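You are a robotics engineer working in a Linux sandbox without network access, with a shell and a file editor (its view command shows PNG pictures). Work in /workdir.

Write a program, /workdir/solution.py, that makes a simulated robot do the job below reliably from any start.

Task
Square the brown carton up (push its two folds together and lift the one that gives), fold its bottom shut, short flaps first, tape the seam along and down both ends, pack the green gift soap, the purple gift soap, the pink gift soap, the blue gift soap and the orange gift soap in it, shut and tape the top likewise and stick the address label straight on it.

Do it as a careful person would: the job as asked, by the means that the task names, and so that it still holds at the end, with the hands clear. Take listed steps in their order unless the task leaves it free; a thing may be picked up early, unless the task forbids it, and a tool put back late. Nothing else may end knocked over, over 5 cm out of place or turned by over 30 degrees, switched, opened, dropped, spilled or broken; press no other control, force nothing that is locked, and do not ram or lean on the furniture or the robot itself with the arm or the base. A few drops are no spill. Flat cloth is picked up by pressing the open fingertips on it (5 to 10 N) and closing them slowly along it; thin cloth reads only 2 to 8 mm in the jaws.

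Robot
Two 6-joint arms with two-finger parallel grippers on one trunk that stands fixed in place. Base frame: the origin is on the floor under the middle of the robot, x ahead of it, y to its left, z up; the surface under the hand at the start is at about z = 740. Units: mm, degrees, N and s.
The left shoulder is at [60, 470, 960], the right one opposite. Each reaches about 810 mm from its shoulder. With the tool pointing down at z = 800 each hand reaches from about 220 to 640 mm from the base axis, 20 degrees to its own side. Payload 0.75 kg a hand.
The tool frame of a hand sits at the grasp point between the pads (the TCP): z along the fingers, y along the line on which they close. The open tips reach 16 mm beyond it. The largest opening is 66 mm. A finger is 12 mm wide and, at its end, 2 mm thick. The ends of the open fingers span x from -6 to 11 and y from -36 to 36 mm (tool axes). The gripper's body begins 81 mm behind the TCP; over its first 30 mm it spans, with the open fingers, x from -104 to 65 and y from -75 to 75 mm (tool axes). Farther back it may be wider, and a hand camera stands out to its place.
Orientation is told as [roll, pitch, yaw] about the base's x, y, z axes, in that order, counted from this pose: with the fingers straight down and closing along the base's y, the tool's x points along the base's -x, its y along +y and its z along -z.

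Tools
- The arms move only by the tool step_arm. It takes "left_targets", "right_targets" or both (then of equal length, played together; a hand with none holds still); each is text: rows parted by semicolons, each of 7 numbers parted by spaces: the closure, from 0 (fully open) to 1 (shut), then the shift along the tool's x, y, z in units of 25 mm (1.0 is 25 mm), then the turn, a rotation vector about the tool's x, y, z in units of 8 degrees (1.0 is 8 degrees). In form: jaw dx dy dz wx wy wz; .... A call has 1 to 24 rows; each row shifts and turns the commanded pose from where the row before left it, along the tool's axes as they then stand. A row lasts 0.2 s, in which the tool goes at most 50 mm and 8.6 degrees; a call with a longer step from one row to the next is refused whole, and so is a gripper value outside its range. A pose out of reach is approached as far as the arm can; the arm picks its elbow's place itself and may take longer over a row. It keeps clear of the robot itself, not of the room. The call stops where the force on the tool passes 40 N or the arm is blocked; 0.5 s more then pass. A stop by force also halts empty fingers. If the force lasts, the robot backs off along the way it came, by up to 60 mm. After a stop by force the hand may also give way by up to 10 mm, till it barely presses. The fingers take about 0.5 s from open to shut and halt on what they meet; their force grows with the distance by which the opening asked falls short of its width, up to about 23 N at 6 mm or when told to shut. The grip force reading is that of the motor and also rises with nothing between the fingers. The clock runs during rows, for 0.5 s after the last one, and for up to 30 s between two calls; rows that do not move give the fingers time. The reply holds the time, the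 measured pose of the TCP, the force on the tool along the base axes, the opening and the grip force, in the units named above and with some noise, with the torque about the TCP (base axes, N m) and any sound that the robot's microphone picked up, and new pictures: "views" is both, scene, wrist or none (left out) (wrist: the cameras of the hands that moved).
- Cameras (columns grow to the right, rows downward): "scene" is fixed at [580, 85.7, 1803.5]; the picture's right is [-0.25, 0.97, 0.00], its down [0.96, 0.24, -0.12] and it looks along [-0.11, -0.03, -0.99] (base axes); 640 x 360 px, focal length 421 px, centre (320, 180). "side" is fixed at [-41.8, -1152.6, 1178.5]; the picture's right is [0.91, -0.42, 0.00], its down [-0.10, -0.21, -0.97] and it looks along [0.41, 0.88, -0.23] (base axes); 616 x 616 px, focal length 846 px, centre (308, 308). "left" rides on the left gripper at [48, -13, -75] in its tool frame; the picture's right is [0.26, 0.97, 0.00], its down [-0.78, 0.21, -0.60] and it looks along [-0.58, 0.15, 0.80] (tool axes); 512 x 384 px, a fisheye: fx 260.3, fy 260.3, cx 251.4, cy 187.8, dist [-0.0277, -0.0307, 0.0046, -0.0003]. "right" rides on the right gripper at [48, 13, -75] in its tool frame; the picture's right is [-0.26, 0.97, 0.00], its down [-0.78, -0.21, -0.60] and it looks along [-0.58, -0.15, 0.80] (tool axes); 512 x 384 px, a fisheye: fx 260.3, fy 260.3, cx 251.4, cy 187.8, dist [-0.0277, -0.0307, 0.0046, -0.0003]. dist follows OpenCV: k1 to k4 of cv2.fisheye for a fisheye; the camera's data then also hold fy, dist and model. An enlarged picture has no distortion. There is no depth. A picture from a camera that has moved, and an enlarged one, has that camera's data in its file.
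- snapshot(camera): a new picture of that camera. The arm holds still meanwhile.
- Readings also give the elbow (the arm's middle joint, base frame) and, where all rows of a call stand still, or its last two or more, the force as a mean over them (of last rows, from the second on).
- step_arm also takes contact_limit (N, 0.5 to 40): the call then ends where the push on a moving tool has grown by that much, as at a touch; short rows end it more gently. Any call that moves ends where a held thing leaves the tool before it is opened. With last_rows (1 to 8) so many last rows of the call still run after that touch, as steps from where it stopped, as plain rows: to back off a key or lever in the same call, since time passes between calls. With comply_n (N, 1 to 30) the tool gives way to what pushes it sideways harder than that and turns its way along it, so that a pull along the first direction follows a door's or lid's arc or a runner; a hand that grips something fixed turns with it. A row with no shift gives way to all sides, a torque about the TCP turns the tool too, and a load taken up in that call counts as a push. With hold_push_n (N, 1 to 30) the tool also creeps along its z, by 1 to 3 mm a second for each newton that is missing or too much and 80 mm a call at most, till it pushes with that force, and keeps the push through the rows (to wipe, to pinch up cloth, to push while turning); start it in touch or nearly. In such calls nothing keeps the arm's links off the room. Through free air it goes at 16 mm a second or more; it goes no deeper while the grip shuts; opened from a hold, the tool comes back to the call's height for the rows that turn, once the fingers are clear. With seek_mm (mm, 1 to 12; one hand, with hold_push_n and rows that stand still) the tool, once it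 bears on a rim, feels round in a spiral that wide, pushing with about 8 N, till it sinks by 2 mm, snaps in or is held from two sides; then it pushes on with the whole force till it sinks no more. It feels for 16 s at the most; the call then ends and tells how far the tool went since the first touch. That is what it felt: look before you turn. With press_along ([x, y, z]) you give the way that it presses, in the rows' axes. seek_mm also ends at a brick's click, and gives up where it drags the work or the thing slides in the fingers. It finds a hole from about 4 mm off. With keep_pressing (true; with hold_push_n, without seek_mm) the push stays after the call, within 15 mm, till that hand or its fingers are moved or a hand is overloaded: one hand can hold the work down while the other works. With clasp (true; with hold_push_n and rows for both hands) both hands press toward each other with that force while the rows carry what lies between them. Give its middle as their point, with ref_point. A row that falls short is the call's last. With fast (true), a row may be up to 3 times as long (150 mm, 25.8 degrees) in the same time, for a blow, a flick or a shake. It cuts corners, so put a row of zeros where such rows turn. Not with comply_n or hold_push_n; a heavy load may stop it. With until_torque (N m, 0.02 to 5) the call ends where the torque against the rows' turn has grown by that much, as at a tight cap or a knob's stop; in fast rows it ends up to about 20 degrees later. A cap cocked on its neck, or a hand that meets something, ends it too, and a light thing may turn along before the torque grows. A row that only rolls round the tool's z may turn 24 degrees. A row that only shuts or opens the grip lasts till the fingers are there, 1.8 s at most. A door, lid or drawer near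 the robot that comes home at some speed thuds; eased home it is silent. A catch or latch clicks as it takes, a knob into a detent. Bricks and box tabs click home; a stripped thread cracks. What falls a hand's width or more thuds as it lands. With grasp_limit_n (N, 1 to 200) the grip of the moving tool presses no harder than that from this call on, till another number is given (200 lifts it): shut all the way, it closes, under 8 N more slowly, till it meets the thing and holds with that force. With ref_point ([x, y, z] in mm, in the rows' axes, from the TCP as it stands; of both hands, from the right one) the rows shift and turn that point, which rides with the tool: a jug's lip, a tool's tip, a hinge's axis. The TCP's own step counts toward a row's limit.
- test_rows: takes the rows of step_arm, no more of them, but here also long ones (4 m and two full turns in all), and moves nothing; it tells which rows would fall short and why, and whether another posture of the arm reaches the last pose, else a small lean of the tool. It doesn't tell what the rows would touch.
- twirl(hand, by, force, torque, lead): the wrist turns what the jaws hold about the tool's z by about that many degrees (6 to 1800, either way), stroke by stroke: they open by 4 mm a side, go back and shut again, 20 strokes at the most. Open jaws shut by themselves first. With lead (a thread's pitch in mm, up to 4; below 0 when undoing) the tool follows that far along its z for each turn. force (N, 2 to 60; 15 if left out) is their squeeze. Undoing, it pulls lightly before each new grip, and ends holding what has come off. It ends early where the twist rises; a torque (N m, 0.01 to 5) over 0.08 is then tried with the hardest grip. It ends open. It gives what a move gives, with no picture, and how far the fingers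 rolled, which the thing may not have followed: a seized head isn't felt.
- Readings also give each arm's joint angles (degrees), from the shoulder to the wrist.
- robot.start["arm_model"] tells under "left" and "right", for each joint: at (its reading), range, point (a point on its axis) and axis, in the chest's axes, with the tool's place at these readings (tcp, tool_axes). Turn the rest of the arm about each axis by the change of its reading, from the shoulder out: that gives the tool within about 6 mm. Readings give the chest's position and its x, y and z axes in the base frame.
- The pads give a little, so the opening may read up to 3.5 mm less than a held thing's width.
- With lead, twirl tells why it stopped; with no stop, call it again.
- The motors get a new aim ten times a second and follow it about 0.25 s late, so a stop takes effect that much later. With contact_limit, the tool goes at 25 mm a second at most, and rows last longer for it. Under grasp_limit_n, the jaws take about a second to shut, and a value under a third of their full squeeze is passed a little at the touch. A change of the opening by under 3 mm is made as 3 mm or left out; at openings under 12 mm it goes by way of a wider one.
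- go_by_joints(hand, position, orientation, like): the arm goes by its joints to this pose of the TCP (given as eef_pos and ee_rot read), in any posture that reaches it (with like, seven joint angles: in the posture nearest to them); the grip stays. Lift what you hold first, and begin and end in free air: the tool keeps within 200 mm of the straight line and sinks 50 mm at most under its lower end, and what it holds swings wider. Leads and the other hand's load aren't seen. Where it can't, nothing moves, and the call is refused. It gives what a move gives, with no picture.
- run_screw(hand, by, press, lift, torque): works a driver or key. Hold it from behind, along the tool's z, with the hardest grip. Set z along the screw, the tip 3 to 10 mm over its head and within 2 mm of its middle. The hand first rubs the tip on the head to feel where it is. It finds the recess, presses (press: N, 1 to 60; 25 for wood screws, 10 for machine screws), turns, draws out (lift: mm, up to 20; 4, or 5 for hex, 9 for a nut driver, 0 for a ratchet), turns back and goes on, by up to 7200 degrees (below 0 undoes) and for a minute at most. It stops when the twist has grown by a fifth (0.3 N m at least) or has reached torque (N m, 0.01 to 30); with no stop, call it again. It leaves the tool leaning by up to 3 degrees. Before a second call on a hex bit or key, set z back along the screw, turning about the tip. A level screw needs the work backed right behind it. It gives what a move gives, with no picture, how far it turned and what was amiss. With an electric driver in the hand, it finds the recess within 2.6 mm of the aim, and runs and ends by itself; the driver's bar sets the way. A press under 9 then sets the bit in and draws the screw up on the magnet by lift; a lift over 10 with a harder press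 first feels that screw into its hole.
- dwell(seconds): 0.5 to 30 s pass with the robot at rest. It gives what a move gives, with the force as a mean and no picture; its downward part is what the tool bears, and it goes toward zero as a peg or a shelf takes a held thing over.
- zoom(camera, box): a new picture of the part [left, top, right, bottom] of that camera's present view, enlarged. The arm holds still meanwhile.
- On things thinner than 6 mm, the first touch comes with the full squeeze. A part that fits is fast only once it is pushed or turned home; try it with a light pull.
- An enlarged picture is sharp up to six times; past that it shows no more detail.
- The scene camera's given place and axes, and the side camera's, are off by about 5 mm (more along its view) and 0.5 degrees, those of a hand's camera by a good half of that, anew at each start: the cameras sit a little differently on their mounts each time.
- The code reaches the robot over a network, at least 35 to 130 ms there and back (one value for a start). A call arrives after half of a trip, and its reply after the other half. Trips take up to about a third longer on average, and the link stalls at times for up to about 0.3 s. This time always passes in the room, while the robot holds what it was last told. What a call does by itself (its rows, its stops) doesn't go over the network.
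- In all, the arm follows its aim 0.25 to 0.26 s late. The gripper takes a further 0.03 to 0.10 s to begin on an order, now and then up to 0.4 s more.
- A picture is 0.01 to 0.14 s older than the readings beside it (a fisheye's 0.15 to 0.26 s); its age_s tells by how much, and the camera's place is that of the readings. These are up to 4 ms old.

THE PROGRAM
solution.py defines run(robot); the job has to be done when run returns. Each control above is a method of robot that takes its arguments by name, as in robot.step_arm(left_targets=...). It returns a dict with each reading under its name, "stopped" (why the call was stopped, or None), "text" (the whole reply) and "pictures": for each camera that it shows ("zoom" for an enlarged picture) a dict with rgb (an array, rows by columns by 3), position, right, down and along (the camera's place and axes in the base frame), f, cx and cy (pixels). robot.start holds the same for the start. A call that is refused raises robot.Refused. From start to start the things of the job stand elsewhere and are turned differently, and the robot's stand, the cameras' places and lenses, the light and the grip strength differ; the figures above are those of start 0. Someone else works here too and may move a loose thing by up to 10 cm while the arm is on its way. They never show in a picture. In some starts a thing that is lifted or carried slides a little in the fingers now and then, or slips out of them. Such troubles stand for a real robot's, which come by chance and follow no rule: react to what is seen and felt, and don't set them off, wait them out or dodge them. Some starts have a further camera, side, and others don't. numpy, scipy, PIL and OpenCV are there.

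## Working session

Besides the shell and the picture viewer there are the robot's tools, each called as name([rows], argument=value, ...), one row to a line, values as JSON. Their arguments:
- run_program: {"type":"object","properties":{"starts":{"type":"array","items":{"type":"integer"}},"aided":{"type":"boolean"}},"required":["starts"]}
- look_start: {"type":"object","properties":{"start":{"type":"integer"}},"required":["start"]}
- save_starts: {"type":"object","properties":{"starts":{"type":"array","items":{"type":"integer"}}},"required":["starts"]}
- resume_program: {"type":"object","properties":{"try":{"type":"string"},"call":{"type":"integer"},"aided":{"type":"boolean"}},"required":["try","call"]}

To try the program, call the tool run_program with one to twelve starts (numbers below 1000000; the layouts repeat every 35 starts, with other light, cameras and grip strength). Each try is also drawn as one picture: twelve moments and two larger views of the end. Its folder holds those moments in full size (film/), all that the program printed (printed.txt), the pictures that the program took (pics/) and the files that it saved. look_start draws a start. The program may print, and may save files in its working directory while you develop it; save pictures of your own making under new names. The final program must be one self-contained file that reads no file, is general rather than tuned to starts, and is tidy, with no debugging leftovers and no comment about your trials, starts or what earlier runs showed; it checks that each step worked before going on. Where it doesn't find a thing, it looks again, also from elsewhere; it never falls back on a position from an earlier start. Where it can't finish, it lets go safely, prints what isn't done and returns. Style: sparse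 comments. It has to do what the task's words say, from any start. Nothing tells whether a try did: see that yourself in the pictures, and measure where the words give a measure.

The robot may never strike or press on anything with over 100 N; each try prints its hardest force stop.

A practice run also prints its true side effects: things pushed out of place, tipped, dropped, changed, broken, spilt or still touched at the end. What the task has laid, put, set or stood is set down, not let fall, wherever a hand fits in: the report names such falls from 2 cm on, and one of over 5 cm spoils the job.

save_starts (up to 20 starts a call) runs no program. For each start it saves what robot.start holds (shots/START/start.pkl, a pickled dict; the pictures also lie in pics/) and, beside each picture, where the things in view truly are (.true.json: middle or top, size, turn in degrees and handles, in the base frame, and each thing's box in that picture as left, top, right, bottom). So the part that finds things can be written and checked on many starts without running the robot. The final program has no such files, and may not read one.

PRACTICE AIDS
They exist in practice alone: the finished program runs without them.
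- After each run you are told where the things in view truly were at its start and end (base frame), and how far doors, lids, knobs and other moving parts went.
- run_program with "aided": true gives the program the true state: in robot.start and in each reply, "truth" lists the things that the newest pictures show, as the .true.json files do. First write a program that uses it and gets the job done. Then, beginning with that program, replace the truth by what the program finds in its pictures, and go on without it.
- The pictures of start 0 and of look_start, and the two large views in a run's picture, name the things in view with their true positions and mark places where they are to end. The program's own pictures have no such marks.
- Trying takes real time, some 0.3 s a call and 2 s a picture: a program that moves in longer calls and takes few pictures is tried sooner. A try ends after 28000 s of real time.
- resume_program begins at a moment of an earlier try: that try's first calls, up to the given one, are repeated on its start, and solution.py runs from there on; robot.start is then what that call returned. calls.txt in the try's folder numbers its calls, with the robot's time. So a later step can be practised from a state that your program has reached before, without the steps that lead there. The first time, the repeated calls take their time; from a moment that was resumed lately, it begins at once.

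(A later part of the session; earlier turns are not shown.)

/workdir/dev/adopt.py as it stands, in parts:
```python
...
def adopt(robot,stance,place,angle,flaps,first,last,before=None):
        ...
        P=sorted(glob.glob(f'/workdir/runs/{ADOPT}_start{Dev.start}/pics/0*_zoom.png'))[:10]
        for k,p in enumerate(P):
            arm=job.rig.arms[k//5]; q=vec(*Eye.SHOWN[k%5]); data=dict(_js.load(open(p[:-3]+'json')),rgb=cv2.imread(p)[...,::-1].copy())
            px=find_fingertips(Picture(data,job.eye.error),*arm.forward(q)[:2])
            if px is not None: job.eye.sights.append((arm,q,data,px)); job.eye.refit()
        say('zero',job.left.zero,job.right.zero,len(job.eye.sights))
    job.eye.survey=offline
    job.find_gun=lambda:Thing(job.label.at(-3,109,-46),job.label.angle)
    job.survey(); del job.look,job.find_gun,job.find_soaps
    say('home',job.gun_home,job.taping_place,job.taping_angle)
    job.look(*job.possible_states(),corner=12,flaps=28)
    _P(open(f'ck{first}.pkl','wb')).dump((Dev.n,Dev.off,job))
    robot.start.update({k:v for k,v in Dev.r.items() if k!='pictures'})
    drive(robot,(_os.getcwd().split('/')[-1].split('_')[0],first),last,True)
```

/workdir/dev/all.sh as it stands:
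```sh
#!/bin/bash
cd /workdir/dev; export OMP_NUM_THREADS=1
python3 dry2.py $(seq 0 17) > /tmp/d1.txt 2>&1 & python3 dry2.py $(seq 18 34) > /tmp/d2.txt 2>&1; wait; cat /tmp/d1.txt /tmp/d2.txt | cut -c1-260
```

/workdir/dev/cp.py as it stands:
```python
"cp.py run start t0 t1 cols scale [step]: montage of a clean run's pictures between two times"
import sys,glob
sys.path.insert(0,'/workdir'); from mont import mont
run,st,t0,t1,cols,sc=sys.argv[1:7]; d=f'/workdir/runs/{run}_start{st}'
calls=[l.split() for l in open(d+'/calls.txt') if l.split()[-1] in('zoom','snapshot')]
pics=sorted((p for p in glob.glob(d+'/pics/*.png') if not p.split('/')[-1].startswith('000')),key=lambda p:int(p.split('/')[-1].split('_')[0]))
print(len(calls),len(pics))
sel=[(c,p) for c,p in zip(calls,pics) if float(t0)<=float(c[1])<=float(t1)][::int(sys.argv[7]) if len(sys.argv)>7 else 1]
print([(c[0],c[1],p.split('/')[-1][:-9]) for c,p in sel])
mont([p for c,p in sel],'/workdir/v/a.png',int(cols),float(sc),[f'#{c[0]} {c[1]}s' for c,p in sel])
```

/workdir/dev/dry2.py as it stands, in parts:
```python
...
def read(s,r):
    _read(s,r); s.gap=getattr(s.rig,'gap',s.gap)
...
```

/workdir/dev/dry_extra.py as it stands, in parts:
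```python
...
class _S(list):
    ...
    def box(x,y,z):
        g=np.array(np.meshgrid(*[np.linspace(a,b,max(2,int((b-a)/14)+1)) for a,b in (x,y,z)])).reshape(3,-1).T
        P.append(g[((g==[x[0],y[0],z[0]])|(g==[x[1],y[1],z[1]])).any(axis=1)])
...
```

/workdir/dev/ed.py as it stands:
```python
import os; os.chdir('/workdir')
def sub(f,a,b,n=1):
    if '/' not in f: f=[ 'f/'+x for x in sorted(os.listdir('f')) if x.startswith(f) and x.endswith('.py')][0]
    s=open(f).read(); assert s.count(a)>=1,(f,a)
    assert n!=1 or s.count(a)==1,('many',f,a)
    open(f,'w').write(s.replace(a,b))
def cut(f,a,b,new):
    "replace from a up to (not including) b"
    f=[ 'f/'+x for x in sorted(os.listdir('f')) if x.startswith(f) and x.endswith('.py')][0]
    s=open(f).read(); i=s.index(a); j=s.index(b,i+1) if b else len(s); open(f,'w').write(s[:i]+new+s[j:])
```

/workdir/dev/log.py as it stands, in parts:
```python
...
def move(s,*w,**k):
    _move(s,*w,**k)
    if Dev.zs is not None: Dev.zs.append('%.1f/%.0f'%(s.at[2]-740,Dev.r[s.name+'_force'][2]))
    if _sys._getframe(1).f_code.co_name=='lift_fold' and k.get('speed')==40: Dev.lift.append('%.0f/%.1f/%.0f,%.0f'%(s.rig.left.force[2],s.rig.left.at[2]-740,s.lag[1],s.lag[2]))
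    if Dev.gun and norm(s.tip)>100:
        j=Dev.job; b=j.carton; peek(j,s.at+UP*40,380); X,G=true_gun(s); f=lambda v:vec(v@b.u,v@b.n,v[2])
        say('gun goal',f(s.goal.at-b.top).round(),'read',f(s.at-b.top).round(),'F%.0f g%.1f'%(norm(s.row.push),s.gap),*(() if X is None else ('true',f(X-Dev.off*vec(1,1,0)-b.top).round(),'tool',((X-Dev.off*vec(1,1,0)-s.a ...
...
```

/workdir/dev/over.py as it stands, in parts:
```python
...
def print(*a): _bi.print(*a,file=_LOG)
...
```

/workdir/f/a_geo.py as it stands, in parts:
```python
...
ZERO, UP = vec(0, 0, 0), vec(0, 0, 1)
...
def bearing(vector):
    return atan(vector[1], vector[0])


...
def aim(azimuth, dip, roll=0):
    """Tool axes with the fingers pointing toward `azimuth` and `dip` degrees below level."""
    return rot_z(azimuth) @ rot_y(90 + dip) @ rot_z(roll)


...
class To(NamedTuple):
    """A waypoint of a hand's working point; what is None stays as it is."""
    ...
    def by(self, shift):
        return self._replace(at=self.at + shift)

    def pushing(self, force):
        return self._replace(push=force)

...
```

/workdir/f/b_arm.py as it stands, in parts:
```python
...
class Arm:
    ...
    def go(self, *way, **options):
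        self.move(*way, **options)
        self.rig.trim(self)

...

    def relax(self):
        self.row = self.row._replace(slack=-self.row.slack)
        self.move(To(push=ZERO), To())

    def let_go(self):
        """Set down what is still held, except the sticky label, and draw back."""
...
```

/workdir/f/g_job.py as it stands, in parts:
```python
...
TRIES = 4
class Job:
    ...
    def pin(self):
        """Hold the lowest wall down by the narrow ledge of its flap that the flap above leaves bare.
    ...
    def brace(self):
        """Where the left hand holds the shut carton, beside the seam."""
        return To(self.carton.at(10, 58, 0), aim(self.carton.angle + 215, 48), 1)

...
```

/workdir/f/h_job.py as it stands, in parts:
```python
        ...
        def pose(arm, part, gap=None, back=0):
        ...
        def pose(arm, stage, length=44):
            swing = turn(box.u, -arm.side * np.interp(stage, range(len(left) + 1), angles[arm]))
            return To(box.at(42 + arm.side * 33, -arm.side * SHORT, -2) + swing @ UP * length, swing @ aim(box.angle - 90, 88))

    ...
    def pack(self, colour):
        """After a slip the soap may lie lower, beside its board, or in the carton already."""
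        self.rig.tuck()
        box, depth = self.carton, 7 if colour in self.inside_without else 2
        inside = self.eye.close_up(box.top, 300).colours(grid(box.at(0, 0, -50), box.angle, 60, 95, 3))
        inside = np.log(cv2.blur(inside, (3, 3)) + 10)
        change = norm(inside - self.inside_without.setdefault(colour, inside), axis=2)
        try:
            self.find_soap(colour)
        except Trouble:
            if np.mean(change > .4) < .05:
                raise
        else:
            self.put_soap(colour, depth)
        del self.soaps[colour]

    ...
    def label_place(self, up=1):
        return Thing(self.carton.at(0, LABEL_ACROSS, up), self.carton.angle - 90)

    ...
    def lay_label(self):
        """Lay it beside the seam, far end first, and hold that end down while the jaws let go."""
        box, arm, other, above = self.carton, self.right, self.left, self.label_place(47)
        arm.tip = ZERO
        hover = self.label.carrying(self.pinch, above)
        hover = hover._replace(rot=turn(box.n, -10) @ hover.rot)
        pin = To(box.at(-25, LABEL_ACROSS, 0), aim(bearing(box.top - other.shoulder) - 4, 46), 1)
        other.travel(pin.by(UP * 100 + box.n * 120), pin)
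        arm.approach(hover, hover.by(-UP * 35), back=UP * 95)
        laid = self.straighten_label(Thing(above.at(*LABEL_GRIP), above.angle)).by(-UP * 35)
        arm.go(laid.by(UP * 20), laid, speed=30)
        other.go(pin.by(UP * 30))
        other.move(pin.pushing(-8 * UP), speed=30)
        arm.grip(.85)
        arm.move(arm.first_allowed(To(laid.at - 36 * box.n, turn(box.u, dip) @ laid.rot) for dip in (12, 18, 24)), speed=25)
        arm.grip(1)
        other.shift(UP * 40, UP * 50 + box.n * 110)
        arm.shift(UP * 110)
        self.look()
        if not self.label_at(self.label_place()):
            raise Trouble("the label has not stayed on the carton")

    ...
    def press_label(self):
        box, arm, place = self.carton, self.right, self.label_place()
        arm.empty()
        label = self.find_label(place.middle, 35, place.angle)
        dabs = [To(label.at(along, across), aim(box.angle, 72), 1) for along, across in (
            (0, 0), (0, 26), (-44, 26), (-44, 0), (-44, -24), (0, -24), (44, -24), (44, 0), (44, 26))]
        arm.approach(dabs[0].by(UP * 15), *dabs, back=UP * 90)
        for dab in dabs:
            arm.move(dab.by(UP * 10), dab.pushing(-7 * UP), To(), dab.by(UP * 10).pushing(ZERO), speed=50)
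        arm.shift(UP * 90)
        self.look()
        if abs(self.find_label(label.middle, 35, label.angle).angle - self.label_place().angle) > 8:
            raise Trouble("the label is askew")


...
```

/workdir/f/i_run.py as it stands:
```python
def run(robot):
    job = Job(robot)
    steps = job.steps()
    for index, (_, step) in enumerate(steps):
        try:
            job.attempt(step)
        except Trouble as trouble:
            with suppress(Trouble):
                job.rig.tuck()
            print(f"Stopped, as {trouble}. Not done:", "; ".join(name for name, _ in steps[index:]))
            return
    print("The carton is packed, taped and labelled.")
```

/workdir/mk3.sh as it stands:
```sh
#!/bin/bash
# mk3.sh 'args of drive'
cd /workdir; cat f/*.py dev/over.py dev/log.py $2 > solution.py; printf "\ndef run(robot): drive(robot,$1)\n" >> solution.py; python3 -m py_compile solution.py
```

resume_program(try="144_start179", call=281, aided=true)

```text
start 179: the program crashed; ended at 523 s after 16 calls; force stops 1, the hardest at 40 N; side effects: none; picture: runs/149_start179/film.png
truly, at the start (base frame, mm): brown carton middle [445.0, 102.0, 742.0], turned -100.0 degrees; green gift soap middle [506.0, 351.0, 764.0], turned 96.0 degrees; brown carton inside top [406.0, 109.0, 818.0], turned -100.0 degrees; purple gift soap middle [501.0, 461.0, 764.0], turned 89.0 degrees; pink gift soap middle [421.0, 347.0, 764.0], turned 91.0 degrees; blue gift soap middle [416.0, 457.0, 764.0], turned 98.0 degrees; orange gift soap middle [333.0, 398.0, 764.0], turned 95.0 degrees; address label middle [380.0, -380.0, 824.0], turned -91.0 degrees; brown carton back bottom flap middle [337.0, -31.0, 751.0], turned to 0.0 degrees (shut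 90.0, open 0.0); brown carton back wall middle [420.0, -46.0, 751.0], turned to 178.0 degrees (shut 90.0, open 0.0); brown carton front bottom flap middle [363.0, 116.0, 742.0], turned to 0.0 degrees (shut 90.0, open 0.0); brown carton left bottom flap middle [373.0, 150.0, 748.0], turned to 0.0 degrees (shut 90.0, open 0.0); brown carton back top flap middle [502.0, -60.0, 751.0], turned to 0.0 degrees (shut 90.0, open 0.0); brown carton left wall middle [451.0, 137.0, 748.0], turned to 2.0 degrees (shut 90.0, open 0.0); brown carton front top flap middle [528.0, 88.0, 742.0], turned to 0.0 degrees (shut 90.0, open 0.0); brown carton left top flap middle [530.0, 123.0, 748.0], turned to 0.0 degrees (shut 90.0, open 0.0)
truly, at the end (base frame, mm): brown carton middle [330.0, -105.0, 861.0], turned -40.0 degrees; green gift soap middle [506.0, 351.0, 764.0], turned 96.0 degrees; brown carton inside top [380.0, -47.0, 901.0], turned -40.0 degrees; purple gift soap middle [501.0, 461.0, 764.0], turned 89.0 degrees; pink gift soap middle [421.0, 347.0, 764.0], turned 91.0 degrees; blue gift soap middle [416.0, 457.0, 764.0], turned 98.0 degrees; orange gift soap middle [333.0, 398.0, 764.0], turned 95.0 degrees; address label middle [380.0, -380.0, 824.0], turned -91.0 degrees
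truly, parts that move: brown carton back bottom flap turns from 90 (shut) to 0 (open) degrees: 0 at the start, 0 to 87.2 on the way, 53.3 at the end; brown carton back wall turns from 90 (shut) to 0 (open) degrees: 178 at the start, 92.6 to 178 on the way, 92.6 at the end; brown carton front bottom flap turns from 90 (shut) to 0 (open) degrees: 0 at the start, 0 to 85.6 on the way, 52.8 at the end; brown carton left bottom flap turns from 90 (shut) to 0 (open) degrees: 0 at the start, 0 to 94.1 on the way, 94 at the end; brown carton back top flap turns from 90 (shut) to 0 (open) degrees: 0 at the start, 0 to 0 on the way, 0 at the end; brown carton left wall turns from 90 (shut) to 0 (open) degrees: 2 at the start, 2 to 87.4 on the way, 87.4 at the end; brown carton front top flap turns from 90 (shut) to 0 (open) degrees: 0 at the start, 0 to 1.6 on the way, 1.6 at the end; brown carton left top flap turns from 90 (shut) to 0 (open) degrees: 0 at the start, 0 to 0 on the way, -0 at the end
Traceback (most recent call last):
  File "solution.py", line 2219, in run
    if Dev.start==179: adopt(robot,ON_FLAPS,(380,-46),50,(90,90,52,52),5,5)
                       ~~~~~^^^^^^^^^^^^^^^^^^^^^^^^^^^^^^^^^^^^^^^^^^^^^^^
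  File "solution.py", line 2206, in adopt
    _P(open(f'ck{first}.pkl','wb')).dump((Dev.n,Dev.off,job))
    ~~~~~~~~~~~~~~~~~~~~~~~~~~~~~~~~~~~~^^^^^^^^^^^^^^^^^^^^^
AttributeError: Can't get local object 'adopt.<locals>.offline'
```

```bash
cd /workdir; tail -n +21 runs/148_start178/log.txt | cut -c1-220; tail -n +23 runs/149_start179/log.txt | cut -c1-380
```

```text
#4 w? b[90 ? 90 90] t[107 63 -27 11]
#10 zero [ 0.  -0.2 -0.2  0.1 -1.  -2.1] [ 1.4 -0.  -0.2 -4.4 -0.8  2.2] 10
#11 label (array([-23.,  20.]), np.float64(-0.2))
#12 home Thing(middle=array([ 364. , -290.7,  778. ]), angle=np.float64(-0.22851653251477685)) [385.  -58.4 740. ] 51.70541931981807
#13 look standi [388 -55  55  92  77  51   1   0] moved [ -1 -11  -3]  w? b[? ? ? ?] t[? ? ? ?]
#4 w? b[? 94 85 87] t[? -0 ? ?]
#11 zero [-0.6 -0.1 -0.2  1.4 -0.3 -3. ] [ 0.7 -0.1  0.  -1.3 -1.1 -0.3] 10
#12 label (array([-4., 36.]), np.float64(-1.1))
#13 home Thing(middle=array([ 385.6, -275. ,  778. ]), angle=np.float64(-1.1482064025789374)) [385.  -48.4 740. ] 52.373337998567315
#14 look on its [382 -50  50  89  88  84  49  53] moved [ 2 -4  0]  w? b[? ? ? ?] t[? ? ? ?]
```

```bash
cd /workdir; sed -i 's/del job.look,job.find_gun,job.find_soaps/del job.look,job.find_gun,job.find_soaps,job.eye.survey/' dev/adopt.py solution.py; python3 -m py_compile solution.py
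```

```text
(no output)
```

resume_program(try="144_start178", call=643, aided=true)

```text
start 178: the program ran to its end; ended at 1251 s after 89 calls; force stops 0; side effects: none; picture: runs/150_start178/film.png
truly, at the start (base frame, mm): brown carton middle [445.0, 65.0, 742.0], turned -90.0 degrees; green gift soap middle [340.0, 258.0, 764.0], turned -5.0 degrees; brown carton inside top [405.0, 65.0, 818.0], turned -90.0 degrees; purple gift soap middle [449.0, 242.0, 764.0], turned -13.0 degrees; pink gift soap middle [353.0, 342.0, 764.0], turned -11.0 degrees; blue gift soap middle [461.0, 326.0, 764.0], turned -3.0 degrees; orange gift soap middle [420.0, 418.0, 764.0], turned -6.0 degrees; address label middle [362.0, -396.0, 824.0], turned -90.0 degrees; brown carton back bottom flap middle [361.0, -85.0, 751.0], turned to 0.0 degrees (shut 90.0, open 0.0); brown carton front bottom flap middle [361.0, 65.0, 742.0], turned to 0.0 degrees (shut 90.0, open 0.0); brown carton left bottom flap middle [365.0, 100.0, 748.0], turned to 0.0 degrees (shut 90.0, open 0.0); brown carton back wall middle [445.0, -85.0, 751.0], turned to 178.0 degrees (shut 90.0, open 0.0); soap board middle [407.0, 334.0, 744.0], turned -9.0 degrees; brown carton left wall middle [445.0, 100.0, 748.0], turned to 2.0 degrees (shut 90.0, open 0.0); brown carton back top flap middle [529.0, -85.0, 751.0], turned to 0.0 degrees (shut 90.0, open 0.0); brown carton front top flap middle [529.0, 65.0, 742.0], turned to 0.0 degrees (shut 90.0, open 0.0)
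truly, at the end (base frame, mm): brown carton middle [345.0, -124.0, 787.0], turned 146.0 degrees; brown carton inside top [388.0, -60.0, 748.0], turned 146.0 degrees; pink gift soap middle [370.0, -79.0, 759.0], turned -124.0 degrees; blue gift soap middle [415.0, -110.0, 792.0], turned -121.0 degrees; address label middle [362.0, -396.0, 824.0], turned -90.0 degrees
truly, parts that move: brown carton back bottom flap turns from 90 (shut) to 0 (open) degrees: 0 at the start, 0 to 90 on the way, 90 at the end; brown carton front bottom flap turns from 90 (shut) to 0 (open) degrees: 0 at the start, 0 to 90 on the way, 90 at the end; brown carton left bottom flap turns from 90 (shut) to 0 (open) degrees: 0 at the start, 0 to 89.7 on the way, 89.7 at the end; brown carton back wall turns from 90 (shut) to 0 (open) degrees: 178 at the start, 92.5 to 178 on the way, 92.6 at the end; brown carton left wall turns from 90 (shut) to 0 (open) degrees: 2 at the start, 2 to 87.4 on the way, 87.4 at the end; brown carton back top flap turns from 90 (shut) to 0 (open) degrees: 0 at the start, 0 to 90.3 on the way, 53 at the end; brown carton front top flap turns from 90 (shut) to 0 (open) degrees: 0 at the start, -26.7 to 90.3 on the way, 52.3 at the end; brown carton right top flap turns from 90 (shut) to 0 (open) degrees: 107.2 at the start, 64 to 108.2 on the way, 88.8 at the end
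```

resume_program(try="144_start179", call=281, aided=true)

```text
start 179: the program ran to its end; ended at 641 s after 84 calls; force stops 1, the hardest at 40 N; side effects: tape gun is still touched; parcel back bottom is still touched; parcel front bottom is still touched; picture: runs/151_start179/film.png
truly, at the start (base frame, mm): brown carton middle [445.0, 102.0, 742.0], turned -100.0 degrees; green gift soap middle [506.0, 351.0, 764.0], turned 96.0 degrees; brown carton inside top [406.0, 109.0, 818.0], turned -100.0 degrees; purple gift soap middle [501.0, 461.0, 764.0], turned 89.0 degrees; pink gift soap middle [421.0, 347.0, 764.0], turned 91.0 degrees; blue gift soap middle [416.0, 457.0, 764.0], turned 98.0 degrees; orange gift soap middle [333.0, 398.0, 764.0], turned 95.0 degrees; address label middle [380.0, -380.0, 824.0], turned -91.0 degrees; brown carton back bottom flap middle [337.0, -31.0, 751.0], turned to 0.0 degrees (shut 90.0, open 0.0); brown carton back wall middle [420.0, -46.0, 751.0], turned to 178.0 degrees (shut 90.0, open 0.0); brown carton front bottom flap middle [363.0, 116.0, 742.0], turned to 0.0 degrees (shut 90.0, open 0.0); brown carton left bottom flap middle [373.0, 150.0, 748.0], turned to 0.0 degrees (shut 90.0, open 0.0); brown carton back top flap middle [502.0, -60.0, 751.0], turned to 0.0 degrees (shut 90.0, open 0.0); brown carton left wall middle [451.0, 137.0, 748.0], turned to 2.0 degrees (shut 90.0, open 0.0); brown carton front top flap middle [528.0, 88.0, 742.0], turned to 0.0 degrees (shut 90.0, open 0.0); brown carton left top flap middle [530.0, 123.0, 748.0], turned to 0.0 degrees (shut 90.0, open 0.0)
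truly, at the end (base frame, mm): brown carton middle [330.0, -106.0, 862.0], turned -40.0 degrees; green gift soap middle [506.0, 351.0, 764.0], turned 96.0 degrees; brown carton inside top [379.0, -47.0, 901.0], turned -40.0 degrees; purple gift soap middle [501.0, 461.0, 764.0], turned 89.0 degrees; pink gift soap middle [421.0, 347.0, 764.0], turned 91.0 degrees; blue gift soap middle [416.0, 457.0, 764.0], turned 98.0 degrees; orange gift soap middle [333.0, 398.0, 764.0], turned 95.0 degrees; address label middle [380.0, -380.0, 824.0], turned -91.0 degrees; brown carton left bottom flap middle [324.0, -2.0, 901.0], turned to 94.0 degrees (shut 90.0, open 0.0); brown carton left wall middle [296.0, 23.0, 861.0], turned to 87.6 degrees (shut 90.0, open 0.0); red tape gun middle [584.0, -235.0, 902.0], turned 136.0 degrees; brown carton front bottom flap middle [354.0, -76.0, 907.0], turned to 90.4 degrees (shut 90.0, open 0.0); brown carton back bottom flap middle [409.0, -21.0, 907.0], turned to 90.4 degrees (shut 90.0, open 0.0); brown carton left top flap middle [296.0, 23.0, 781.0], turned to -0.0 degrees (shut 90.0, open 0.0); brown carton back wall middle [433.0, 8.0, 862.0], turned to 92.4 degrees (shut 90.0, open 0.0); brown carton right bottom flap middle [439.0, -95.0, 903.0], turned to 90.8 degrees (shut 90.0, open 0.0)
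truly, parts that move: brown carton back bottom flap turns from 90 (shut) to 0 (open) degrees: 0 at the start, 0 to 90.4 on the way, 90.4 at the end; brown carton back wall turns from 90 (shut) to 0 (open) degrees: 178 at the start, 92.4 to 178 on the way, 92.4 at the end; brown carton front bottom flap turns from 90 (shut) to 0 (open) degrees: 0 at the start, 0 to 90.4 on the way, 90.4 at the end; brown carton left bottom flap turns from 90 (shut) to 0 (open) degrees: 0 at the start, 0 to 94.1 on the way, 94 at the end; brown carton back top flap turns from 90 (shut) to 0 (open) degrees: 0 at the start, 0 to 0.3 on the way, 0.3 at the end; brown carton left wall turns from 90 (shut) to 0 (open) degrees: 2 at the start, 2 to 87.6 on the way, 87.6 at the end; brown carton front top flap turns from 90 (shut) to 0 (open) degrees: 0 at the start, 0 to 1.7 on the way, 1.7 at the end; brown carton left top flap turns from 90 (shut) to 0 (open) degrees: 0 at the start, 0 to 0 on the way, -0 at the end
```

```bash
cd /workdir; tail -n +26 runs/150_start178/log.txt | cut -c1-220; tail -n +28 runs/151_start179/log.txt | cut -c1-380
```

```text
#13 == 16 fold the top t1134 real37
#31 followed 10 l at [ 70. -10.  -4.] lag [ 4. -0. -7.] push [ 2.  0. -9.] r at [-54.  -9. -14.] lag [-2. -1.  0.] push [ 1. -1. -4.] w87 b[90 ? 90 ?] t[106 106 -27 -0]
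#38 followed 7 r at [  6. -11. -18.] lag [-11.   1.  -0.] push [  0.   1. -11.] w87 b[90 ? 90 90] t[106 94 -27 ?]
#42 wedge 6.0 -19.0 carton moved u 2.0 w87 b[90 ? 90 90] t[107 95 -27 -0]
#55 followed 11 l at [49. 29. 21.] lag [ 1.  1. -4.] push [ 3. -3. -2.] w87 b[90 ? 90 90] t[108 95 -27 77]
#63 followed 7 l at [50. 29. 10.] lag [-0. -0. -5.] push [  2.   1. -12.] w87 b[90 ? ? 90] t[90 90 -27 90]
#83 followed 12 r at [ 21. -25.  10.] lag [-1. -3. -5.] push [ -0.   2. -10.] w87 b[? ? 90 90] t[90 90 90 90]
#87 look standi [385 -61  56  92  85  85  50  55] moved [-3 -6  0] true-est [ 0.9  2.1 -1. ] 2 w87 b[? ? 90 90] t[89 89 52 53]
#87 DONE t1251 real199
#14 == 5 tape the bottom t522 real40
#27 felt right 70.7/4 68.9/5 68.3/5 66.2/4 66.0/6 65.9/8 65.5/13
#31 gap 27.2 N 31.1 lag [ 1.9  1.1 -0.7]
#34 followed 3 r at [-206.  -61. -102.] lag [0. 2. 0.] push [-1.  3. -1.] w87 b[89 ? 53 ?] t[0 ? 2 ?]
#38 free_gun Thing(middle=array([ 384.6, -277.9,  778. ]), angle=np.float64(9.816511289629041)) home Thing(middle=array([ 385.6, -275. ,  778. ]), angle=np.float64(-1.1482064025789374)) {'name': 'red tape gun', 'centre': [464.0, -243.0, 778.0], 'size': [307.0, 125.0, 58.0], 'yaw': 9.0, 'tilt': 0, 'foot_top_z': [749.0, 807.0], 'handles': [[374.0, -275.0, 778.0]], 't': 572.0, 'n'
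#50 followed 7 l at [92. -1.  9.] lag [ 0.  1. -4.] push [ -3.  -1. -10.] w? b[90 94 90 90] t[? -0 2 ?]
#53 end hold_shut lz918
#60 glance (array([-2.,  6.]), 0)
#72 gap 22.2 N 11.8 lag [-0.8  0.1 -1.3]
#75 gap 21.8 N 30.2 lag [0.3 1.9 1.2]
#76 end take_gun lz918 rz886
#80 see -1 [ 1.  2.  0. -4.  4.] 0.46 goal [-134.   -2.  -43.] read [-137.   -3.  -47.] F0 g21.7 true [-137.   -3.  -57.] [-0.  1.  0.] tls -50 2 -3
#80 FAILED RuntimeError('enough') ['attempt:1218', 'told:2109', 'tape:1508', 'take_gun:2216']
#82 w? b[91 94 90 90] t[? -0 ? ?]
```

```bash
cd /workdir && python3 dev/cp.py 144 184 1290 1440 3 0.8
```

```text
81 81
[('803', '1313.5', '863'), ('804', '1316.0', '864'), ('805', '1316.1', '865'), ('826', '1359.4', '887'), ('842', '1385.4', '903'), ('843', '1387.9', '904'), ('844', '1388.1', '905'), ('861', '1431.5', '923'), ('862', '1433.9', '924')]
```

View /workdir/v/a.png

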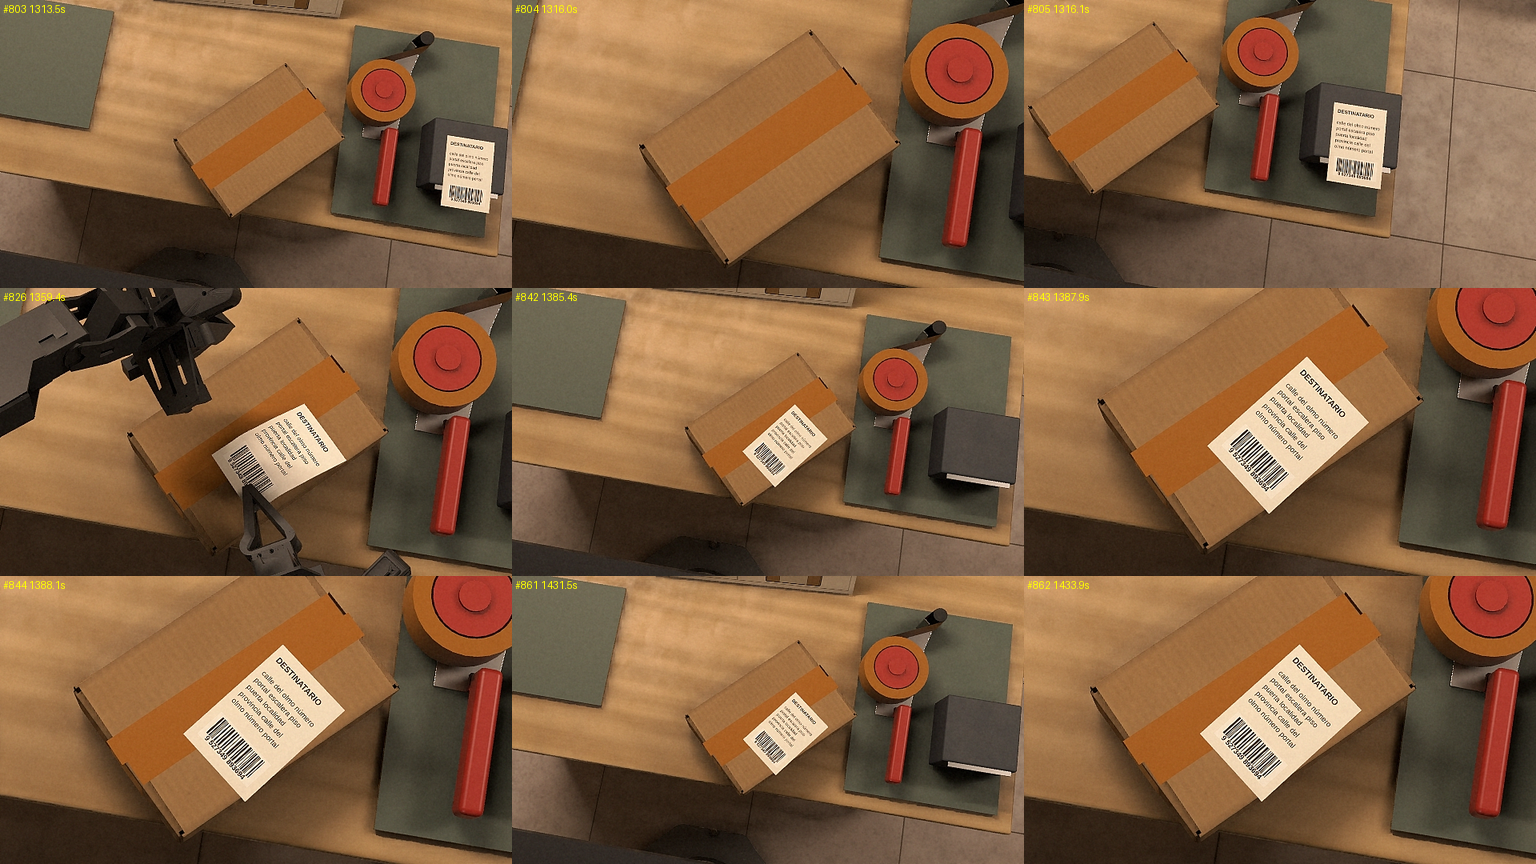

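```bash
cd /workdir/dev; python3 - <<'E'
from ed import *
sub('b','''    def relax(self):''','''    def dab(self, pose):
        self.move(pose.by(UP * 10), pose.pushing(-7 * UP), To(), pose.by(UP * 10).pushing(ZERO), speed=50)

    def relax(self):''')
sub('h','''            arm.move(dab.by(UP * 10), dab.pushing(-7 * UP), To(), dab.by(UP * 10).pushing(ZERO), speed=50)''','''            arm.dab(dab)''')
sub('h','''        other.move(pin.pushing(-8 * UP), speed=30)''','''        for across in (20, -20):
            other.dab(pin.by(box.n * across - box.u * 19))
        other.move(pin.by(UP * 10), pin.pushing(-8 * UP), speed=30)''')
sub('h','''far end first, and hold that end down while the jaws let go."""''','''far end first; fix that end and hold it down while the jaws peel themselves off."""''')
sub('h','''self.label_place().angle) > 8:''','''self.label_place().angle) > 6:''')
sub('g','''            except Trouble:
                for arm in self.rig.arms:
                    arm.let_go()
                if failures == TRIES - 1:
                    raise
''','''            except Trouble as trouble:
                for arm in self.rig.arms:
                    arm.let_go()
                if failures == TRIES - 1:
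                    raise
                print("Trying again:", trouble)
''')
sub('i','''print(f"Stopped, as {trouble}. Not done:",''','''print(f"Giving up: {trouble}. Not done:",''')
E
./all.sh | cut -c1-230 | head -12; cd ..; ./mk3.sh ""; mkdir -p bak/152; cp f/*.py bak/152/
```

```text
0 t1125  | | near lift_fold21 fold_short_21 run_tape28 hold_short_26 fold_top28 lay_label6 
1 t1143 take_label.r:deck-6 lay_label.r:deck-18 | | near lift_fold21 fold_short_25 run_tape28 hold_short_26 fold_top28 lay_label4 
2 t1102 lay_label.r:deck-4 | | near lift_fold21 fold_short_21 run_tape28 hold_short_26 fold_top28 lay_label6 
3 t1096 pin.l:deck-13 unpin.l:deck-1 lay_label.r:deck-1 | | near lift_fold21 fold_short_21 run_tape28 hold_short_26 fold_top28 lay_label5 
4 t1097  | | near lift_fold21 fold_short_21 run_tape28 hold_short_26 fold_top28 lay_label5 
5 t1106  | | near lift_fold21 fold_short_21 run_tape28 hold_short_26 fold_top28 lay_label6 
6 t1125  | | near lift_fold21 run_tape28 hold_short_26 fold_top28 lay_label3 
7 t1086  | | near lift_fold22 fold_short_21 run_tape28 hold_short_26 fold_top28 lay_label4 
8 t1093  | | near lift_fold21 fold_short_21 run_tape28 hold_short_26 fold_top28 lay_label5 
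9 t1111  | | near lift_fold21 fold_short_23 run_tape28 hold_short_26 fold_top28 lay_label6 
10 t1130 lay_label.r:deck-7 | | near lift_fold22 fold_short_27 run_tape28 hold_short_26 fold_top28 lay_label5 
11 t1101  | | near lift_fold21 fold_short_21 run_tape28 hold_short_26 fold_top28 lay_label6 
```

```bash
cd /workdir/dev; python3 dry2.py -w 1 6 | grep -E "lay_label" | cut -c1-250; for v in "(14, -20) 19" "(20, -20) 12" "(20, -8) 19" "(20,) 19" "(0,) 24"; do python3 - "$v" <<'E'
import re,sys
a,b=sys.argv[1].rsplit(' ',1)
s=open('/workdir/f/h_job.py').read(); s=re.sub(r'for across in \([^)]*\):\n(\s+)other.dab\(pin.by\(box.n \* across - box.u \* \d+',lambda m:f'for across in {a}:\n{m[1]}other.dab(pin.by(box.n * across - box.u * {b}',s); open('/workdir/f/h_job.py','w').write(s)
E
echo "$v" $(python3 dry2.py 1 6 9| grep -oE "lay_label[0-9]+"); done
```

```text
1 t1143 take_label.r:deck-6 lay_label.r:deck-18 | | near lift_fold21 fold_short_25 run_tape28 hold_short_26 fold_top28 lay_label4 
('lay_label', [array([ 28., -75., -73.]), array([ -0.,  25., -35.]), 443])
6 t1125  | | near lift_fold21 run_tape28 hold_short_26 fold_top28 lay_label3 
('lay_label', [array([ 45., -25., -70.]), array([9., 8., 5.]), 443])
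(14, -20) 19 lay_label4 lay_label3 lay_label6
(20, -20) 12 lay_label8 lay_label3 lay_label2
(20, -8) 19 lay_label9 lay_label1 lay_label4
(20,) 19 lay_label10 lay_label6 lay_label6
(0,) 24 lay_label7 lay_label6 lay_label6
```

```bash
cd /workdir/dev; python3 - <<'E'
from ed import *
sub('h','''for across in (0,):
            other.dab(pin.by(box.n * across - box.u * 24))''','''for across in (20, -14):
            other.dab(pin.by(box.n * across - box.u * 19))''')
E
cd /workdir/dev; for v in "- 4, 46" "- 12, 46" "- 20, 46" "- 12, 52" "- 20, 52" "- 28, 46"; do sed -i -E "s/(aim\(bearing\(box.top - other.shoulder\)) - [0-9]+, [0-9]+\)/\1 $v)/" ../f/h_job.py; echo "$v:" $(python3 dry2.py 1 6 9 10 19 26 7| grep -oE "lay_label(\.l[^ ]*|[0-9]+)|^[0-9]+ "); done
```

```text
- 4, 46: 1 lay_label4 6 lay_label3 9 lay_label6 10 lay_label2 19 lay_label6 26 lay_label2 7 lay_label2
- 12, 46: 1 lay_label8 6 lay_label2 9 lay_label8 10 lay_label7 19 lay_label10 26 lay_label13 7 lay_label13
- 20, 46: 1 lay_label13 6 lay_label1 9 lay_label10 10 lay_label9 19 lay_label15 26 lay_label20 7 lay_label20
- 12, 52: 1 lay_label8 6 lay_label2 9 lay_label5 10 lay_label6 19 lay_label10 26 lay_label16 7 lay_label16
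- 20, 52: 1 lay_label11 6 lay_label2 9 lay_label9 10 lay_label6 19 lay_label19 26 lay_label24 7 lay_label24
- 28, 46: 1 lay_label18 6 lay_label6 9 lay_label14 10 lay_label13 19 lay_label23 26 lay_label28 7 lay_label28
```

```bash
cd /workdir/dev; python3 - <<'E'
from ed import *
sub('h','aim(bearing(box.top - other.shoulder) - 28, 46)','aim(box.angle - 130, 46)')
E
cd /workdir/dev; for v in "- 125, 46" "- 135, 46" "- 145, 48" ; do sed -i -E "s/(pin = To.*aim\(box.angle) - [0-9]+, [0-9]+\)/\1 $v)/" ../f/h_job.py; echo "$v:" $(python3 dry2.py 1 6 9 10 19 26 7 33| grep -oE "lay_label(\.l[^ ]*|[0-9]+)|^[0-9]+ "); done
```

```text
- 125, 46: 1 lay_label8 6 lay_label1 9 lay_label10 10 lay_label5 19 lay_label13 26 lay_label13 7 lay_label13 33 lay_label13
- 135, 46: 1 lay_label14 6 lay_label7 9 lay_label15 10 lay_label12 19 lay_label23 26 lay_label23 7 lay_label23 33 lay_label23
- 145, 48: 1 lay_label19 6 lay_label9 9 lay_label18 10 lay_label14 19 26 7 33
```

```bash
cd /workdir/dev; python3 - <<'E'
from ed import *
sub('h','aim(box.angle - 145, 48), 1)','self.brace().rot, 1)')
E
cd /workdir/dev; ./all.sh | sed -E 's/(lift_fold|fold_short_|run_tape|hold_short_|fold_top)[0-9]+ ?//g' | cut -c1-200; cd ..; ./mk3.sh ""; cp f/*.py bak/152/
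```

```text
0 t1124  | | near lay_label19 
1 t1142 take_label.r:deck-6 lay_label.r:deck-18 | | near lay_label19 
2 t1102 lay_label.r:deck-4 | | near lay_label26 
3 t1095 pin.l:deck-13 unpin.l:deck-1 lay_label.r:deck-1 | | near 
4 t1097  | | near 
5 t1106  | | near lay_label21 
6 t1125  | | near lay_label9 
7 t1086  | | near 
8 t1093  | | near 
9 t1110  | | near lay_label18 
10 t1129 lay_label.r:deck-7 | | near lay_label14 
11 t1101  | | near 
12 t1128 lay_label.r:deck-7 | | near lay_label14 
13 t1130 lay_label.r:deck-7 | | near lay_label14 
14 t1104  | | near 
15 t1127 pin.l:deck-5 lay_label.r:deck-23 | | near lay_label21 
16 t1094 pin.l:deck-5 take_label.r:deck-1 lay_label.r:deck-15 | | near 
17 t1092  | | near 
18 t1101 take_label.r:deck-4 lay_label.r:deck-5 | | near lay_label27 
19 t1091  | | near 
20 t1100 lay_label.r:deck-4 | | near lay_label24 
21 t1101 lay_label.r:deck-1 | | near 
22 t1118  | | near 
23 t1095  | | near 
24 t1100 take_label.r:deck-17 lay_label.r:deck-6 | | near 
25 t1097 pin.l:deck-5 lay_label.r:deck-16 | | near 
26 t1096  | | near 
27 t1126 pin.l:deck-13 unpin.l:deck-1 lay_label.r:deck-23 | | near lay_label21 
28 t1134 .r:m2 put_gun.r:m1 clasp.r:m2 take_label.r:m2 | | near lay_label9 
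29 t1126 pin.l:deck-29 unpin.l:deck-17 take_label.r:deck-13 lay_label.r:deck-23 | | near lay_label21 
30 t1103 pin.l:deck-5 lay_label.r:deck-18 | | near 
31 t1097 pack.l:card-25 | | near 
32 t1116 pin.l:deck-9 take_label.r:deck-12 lay_label.r:deck-17 | | near 
33 t1093  | | near 
34 t1135 pin.l:deck-5 lay_label.r:deck-4 | | near lay_label24 
```

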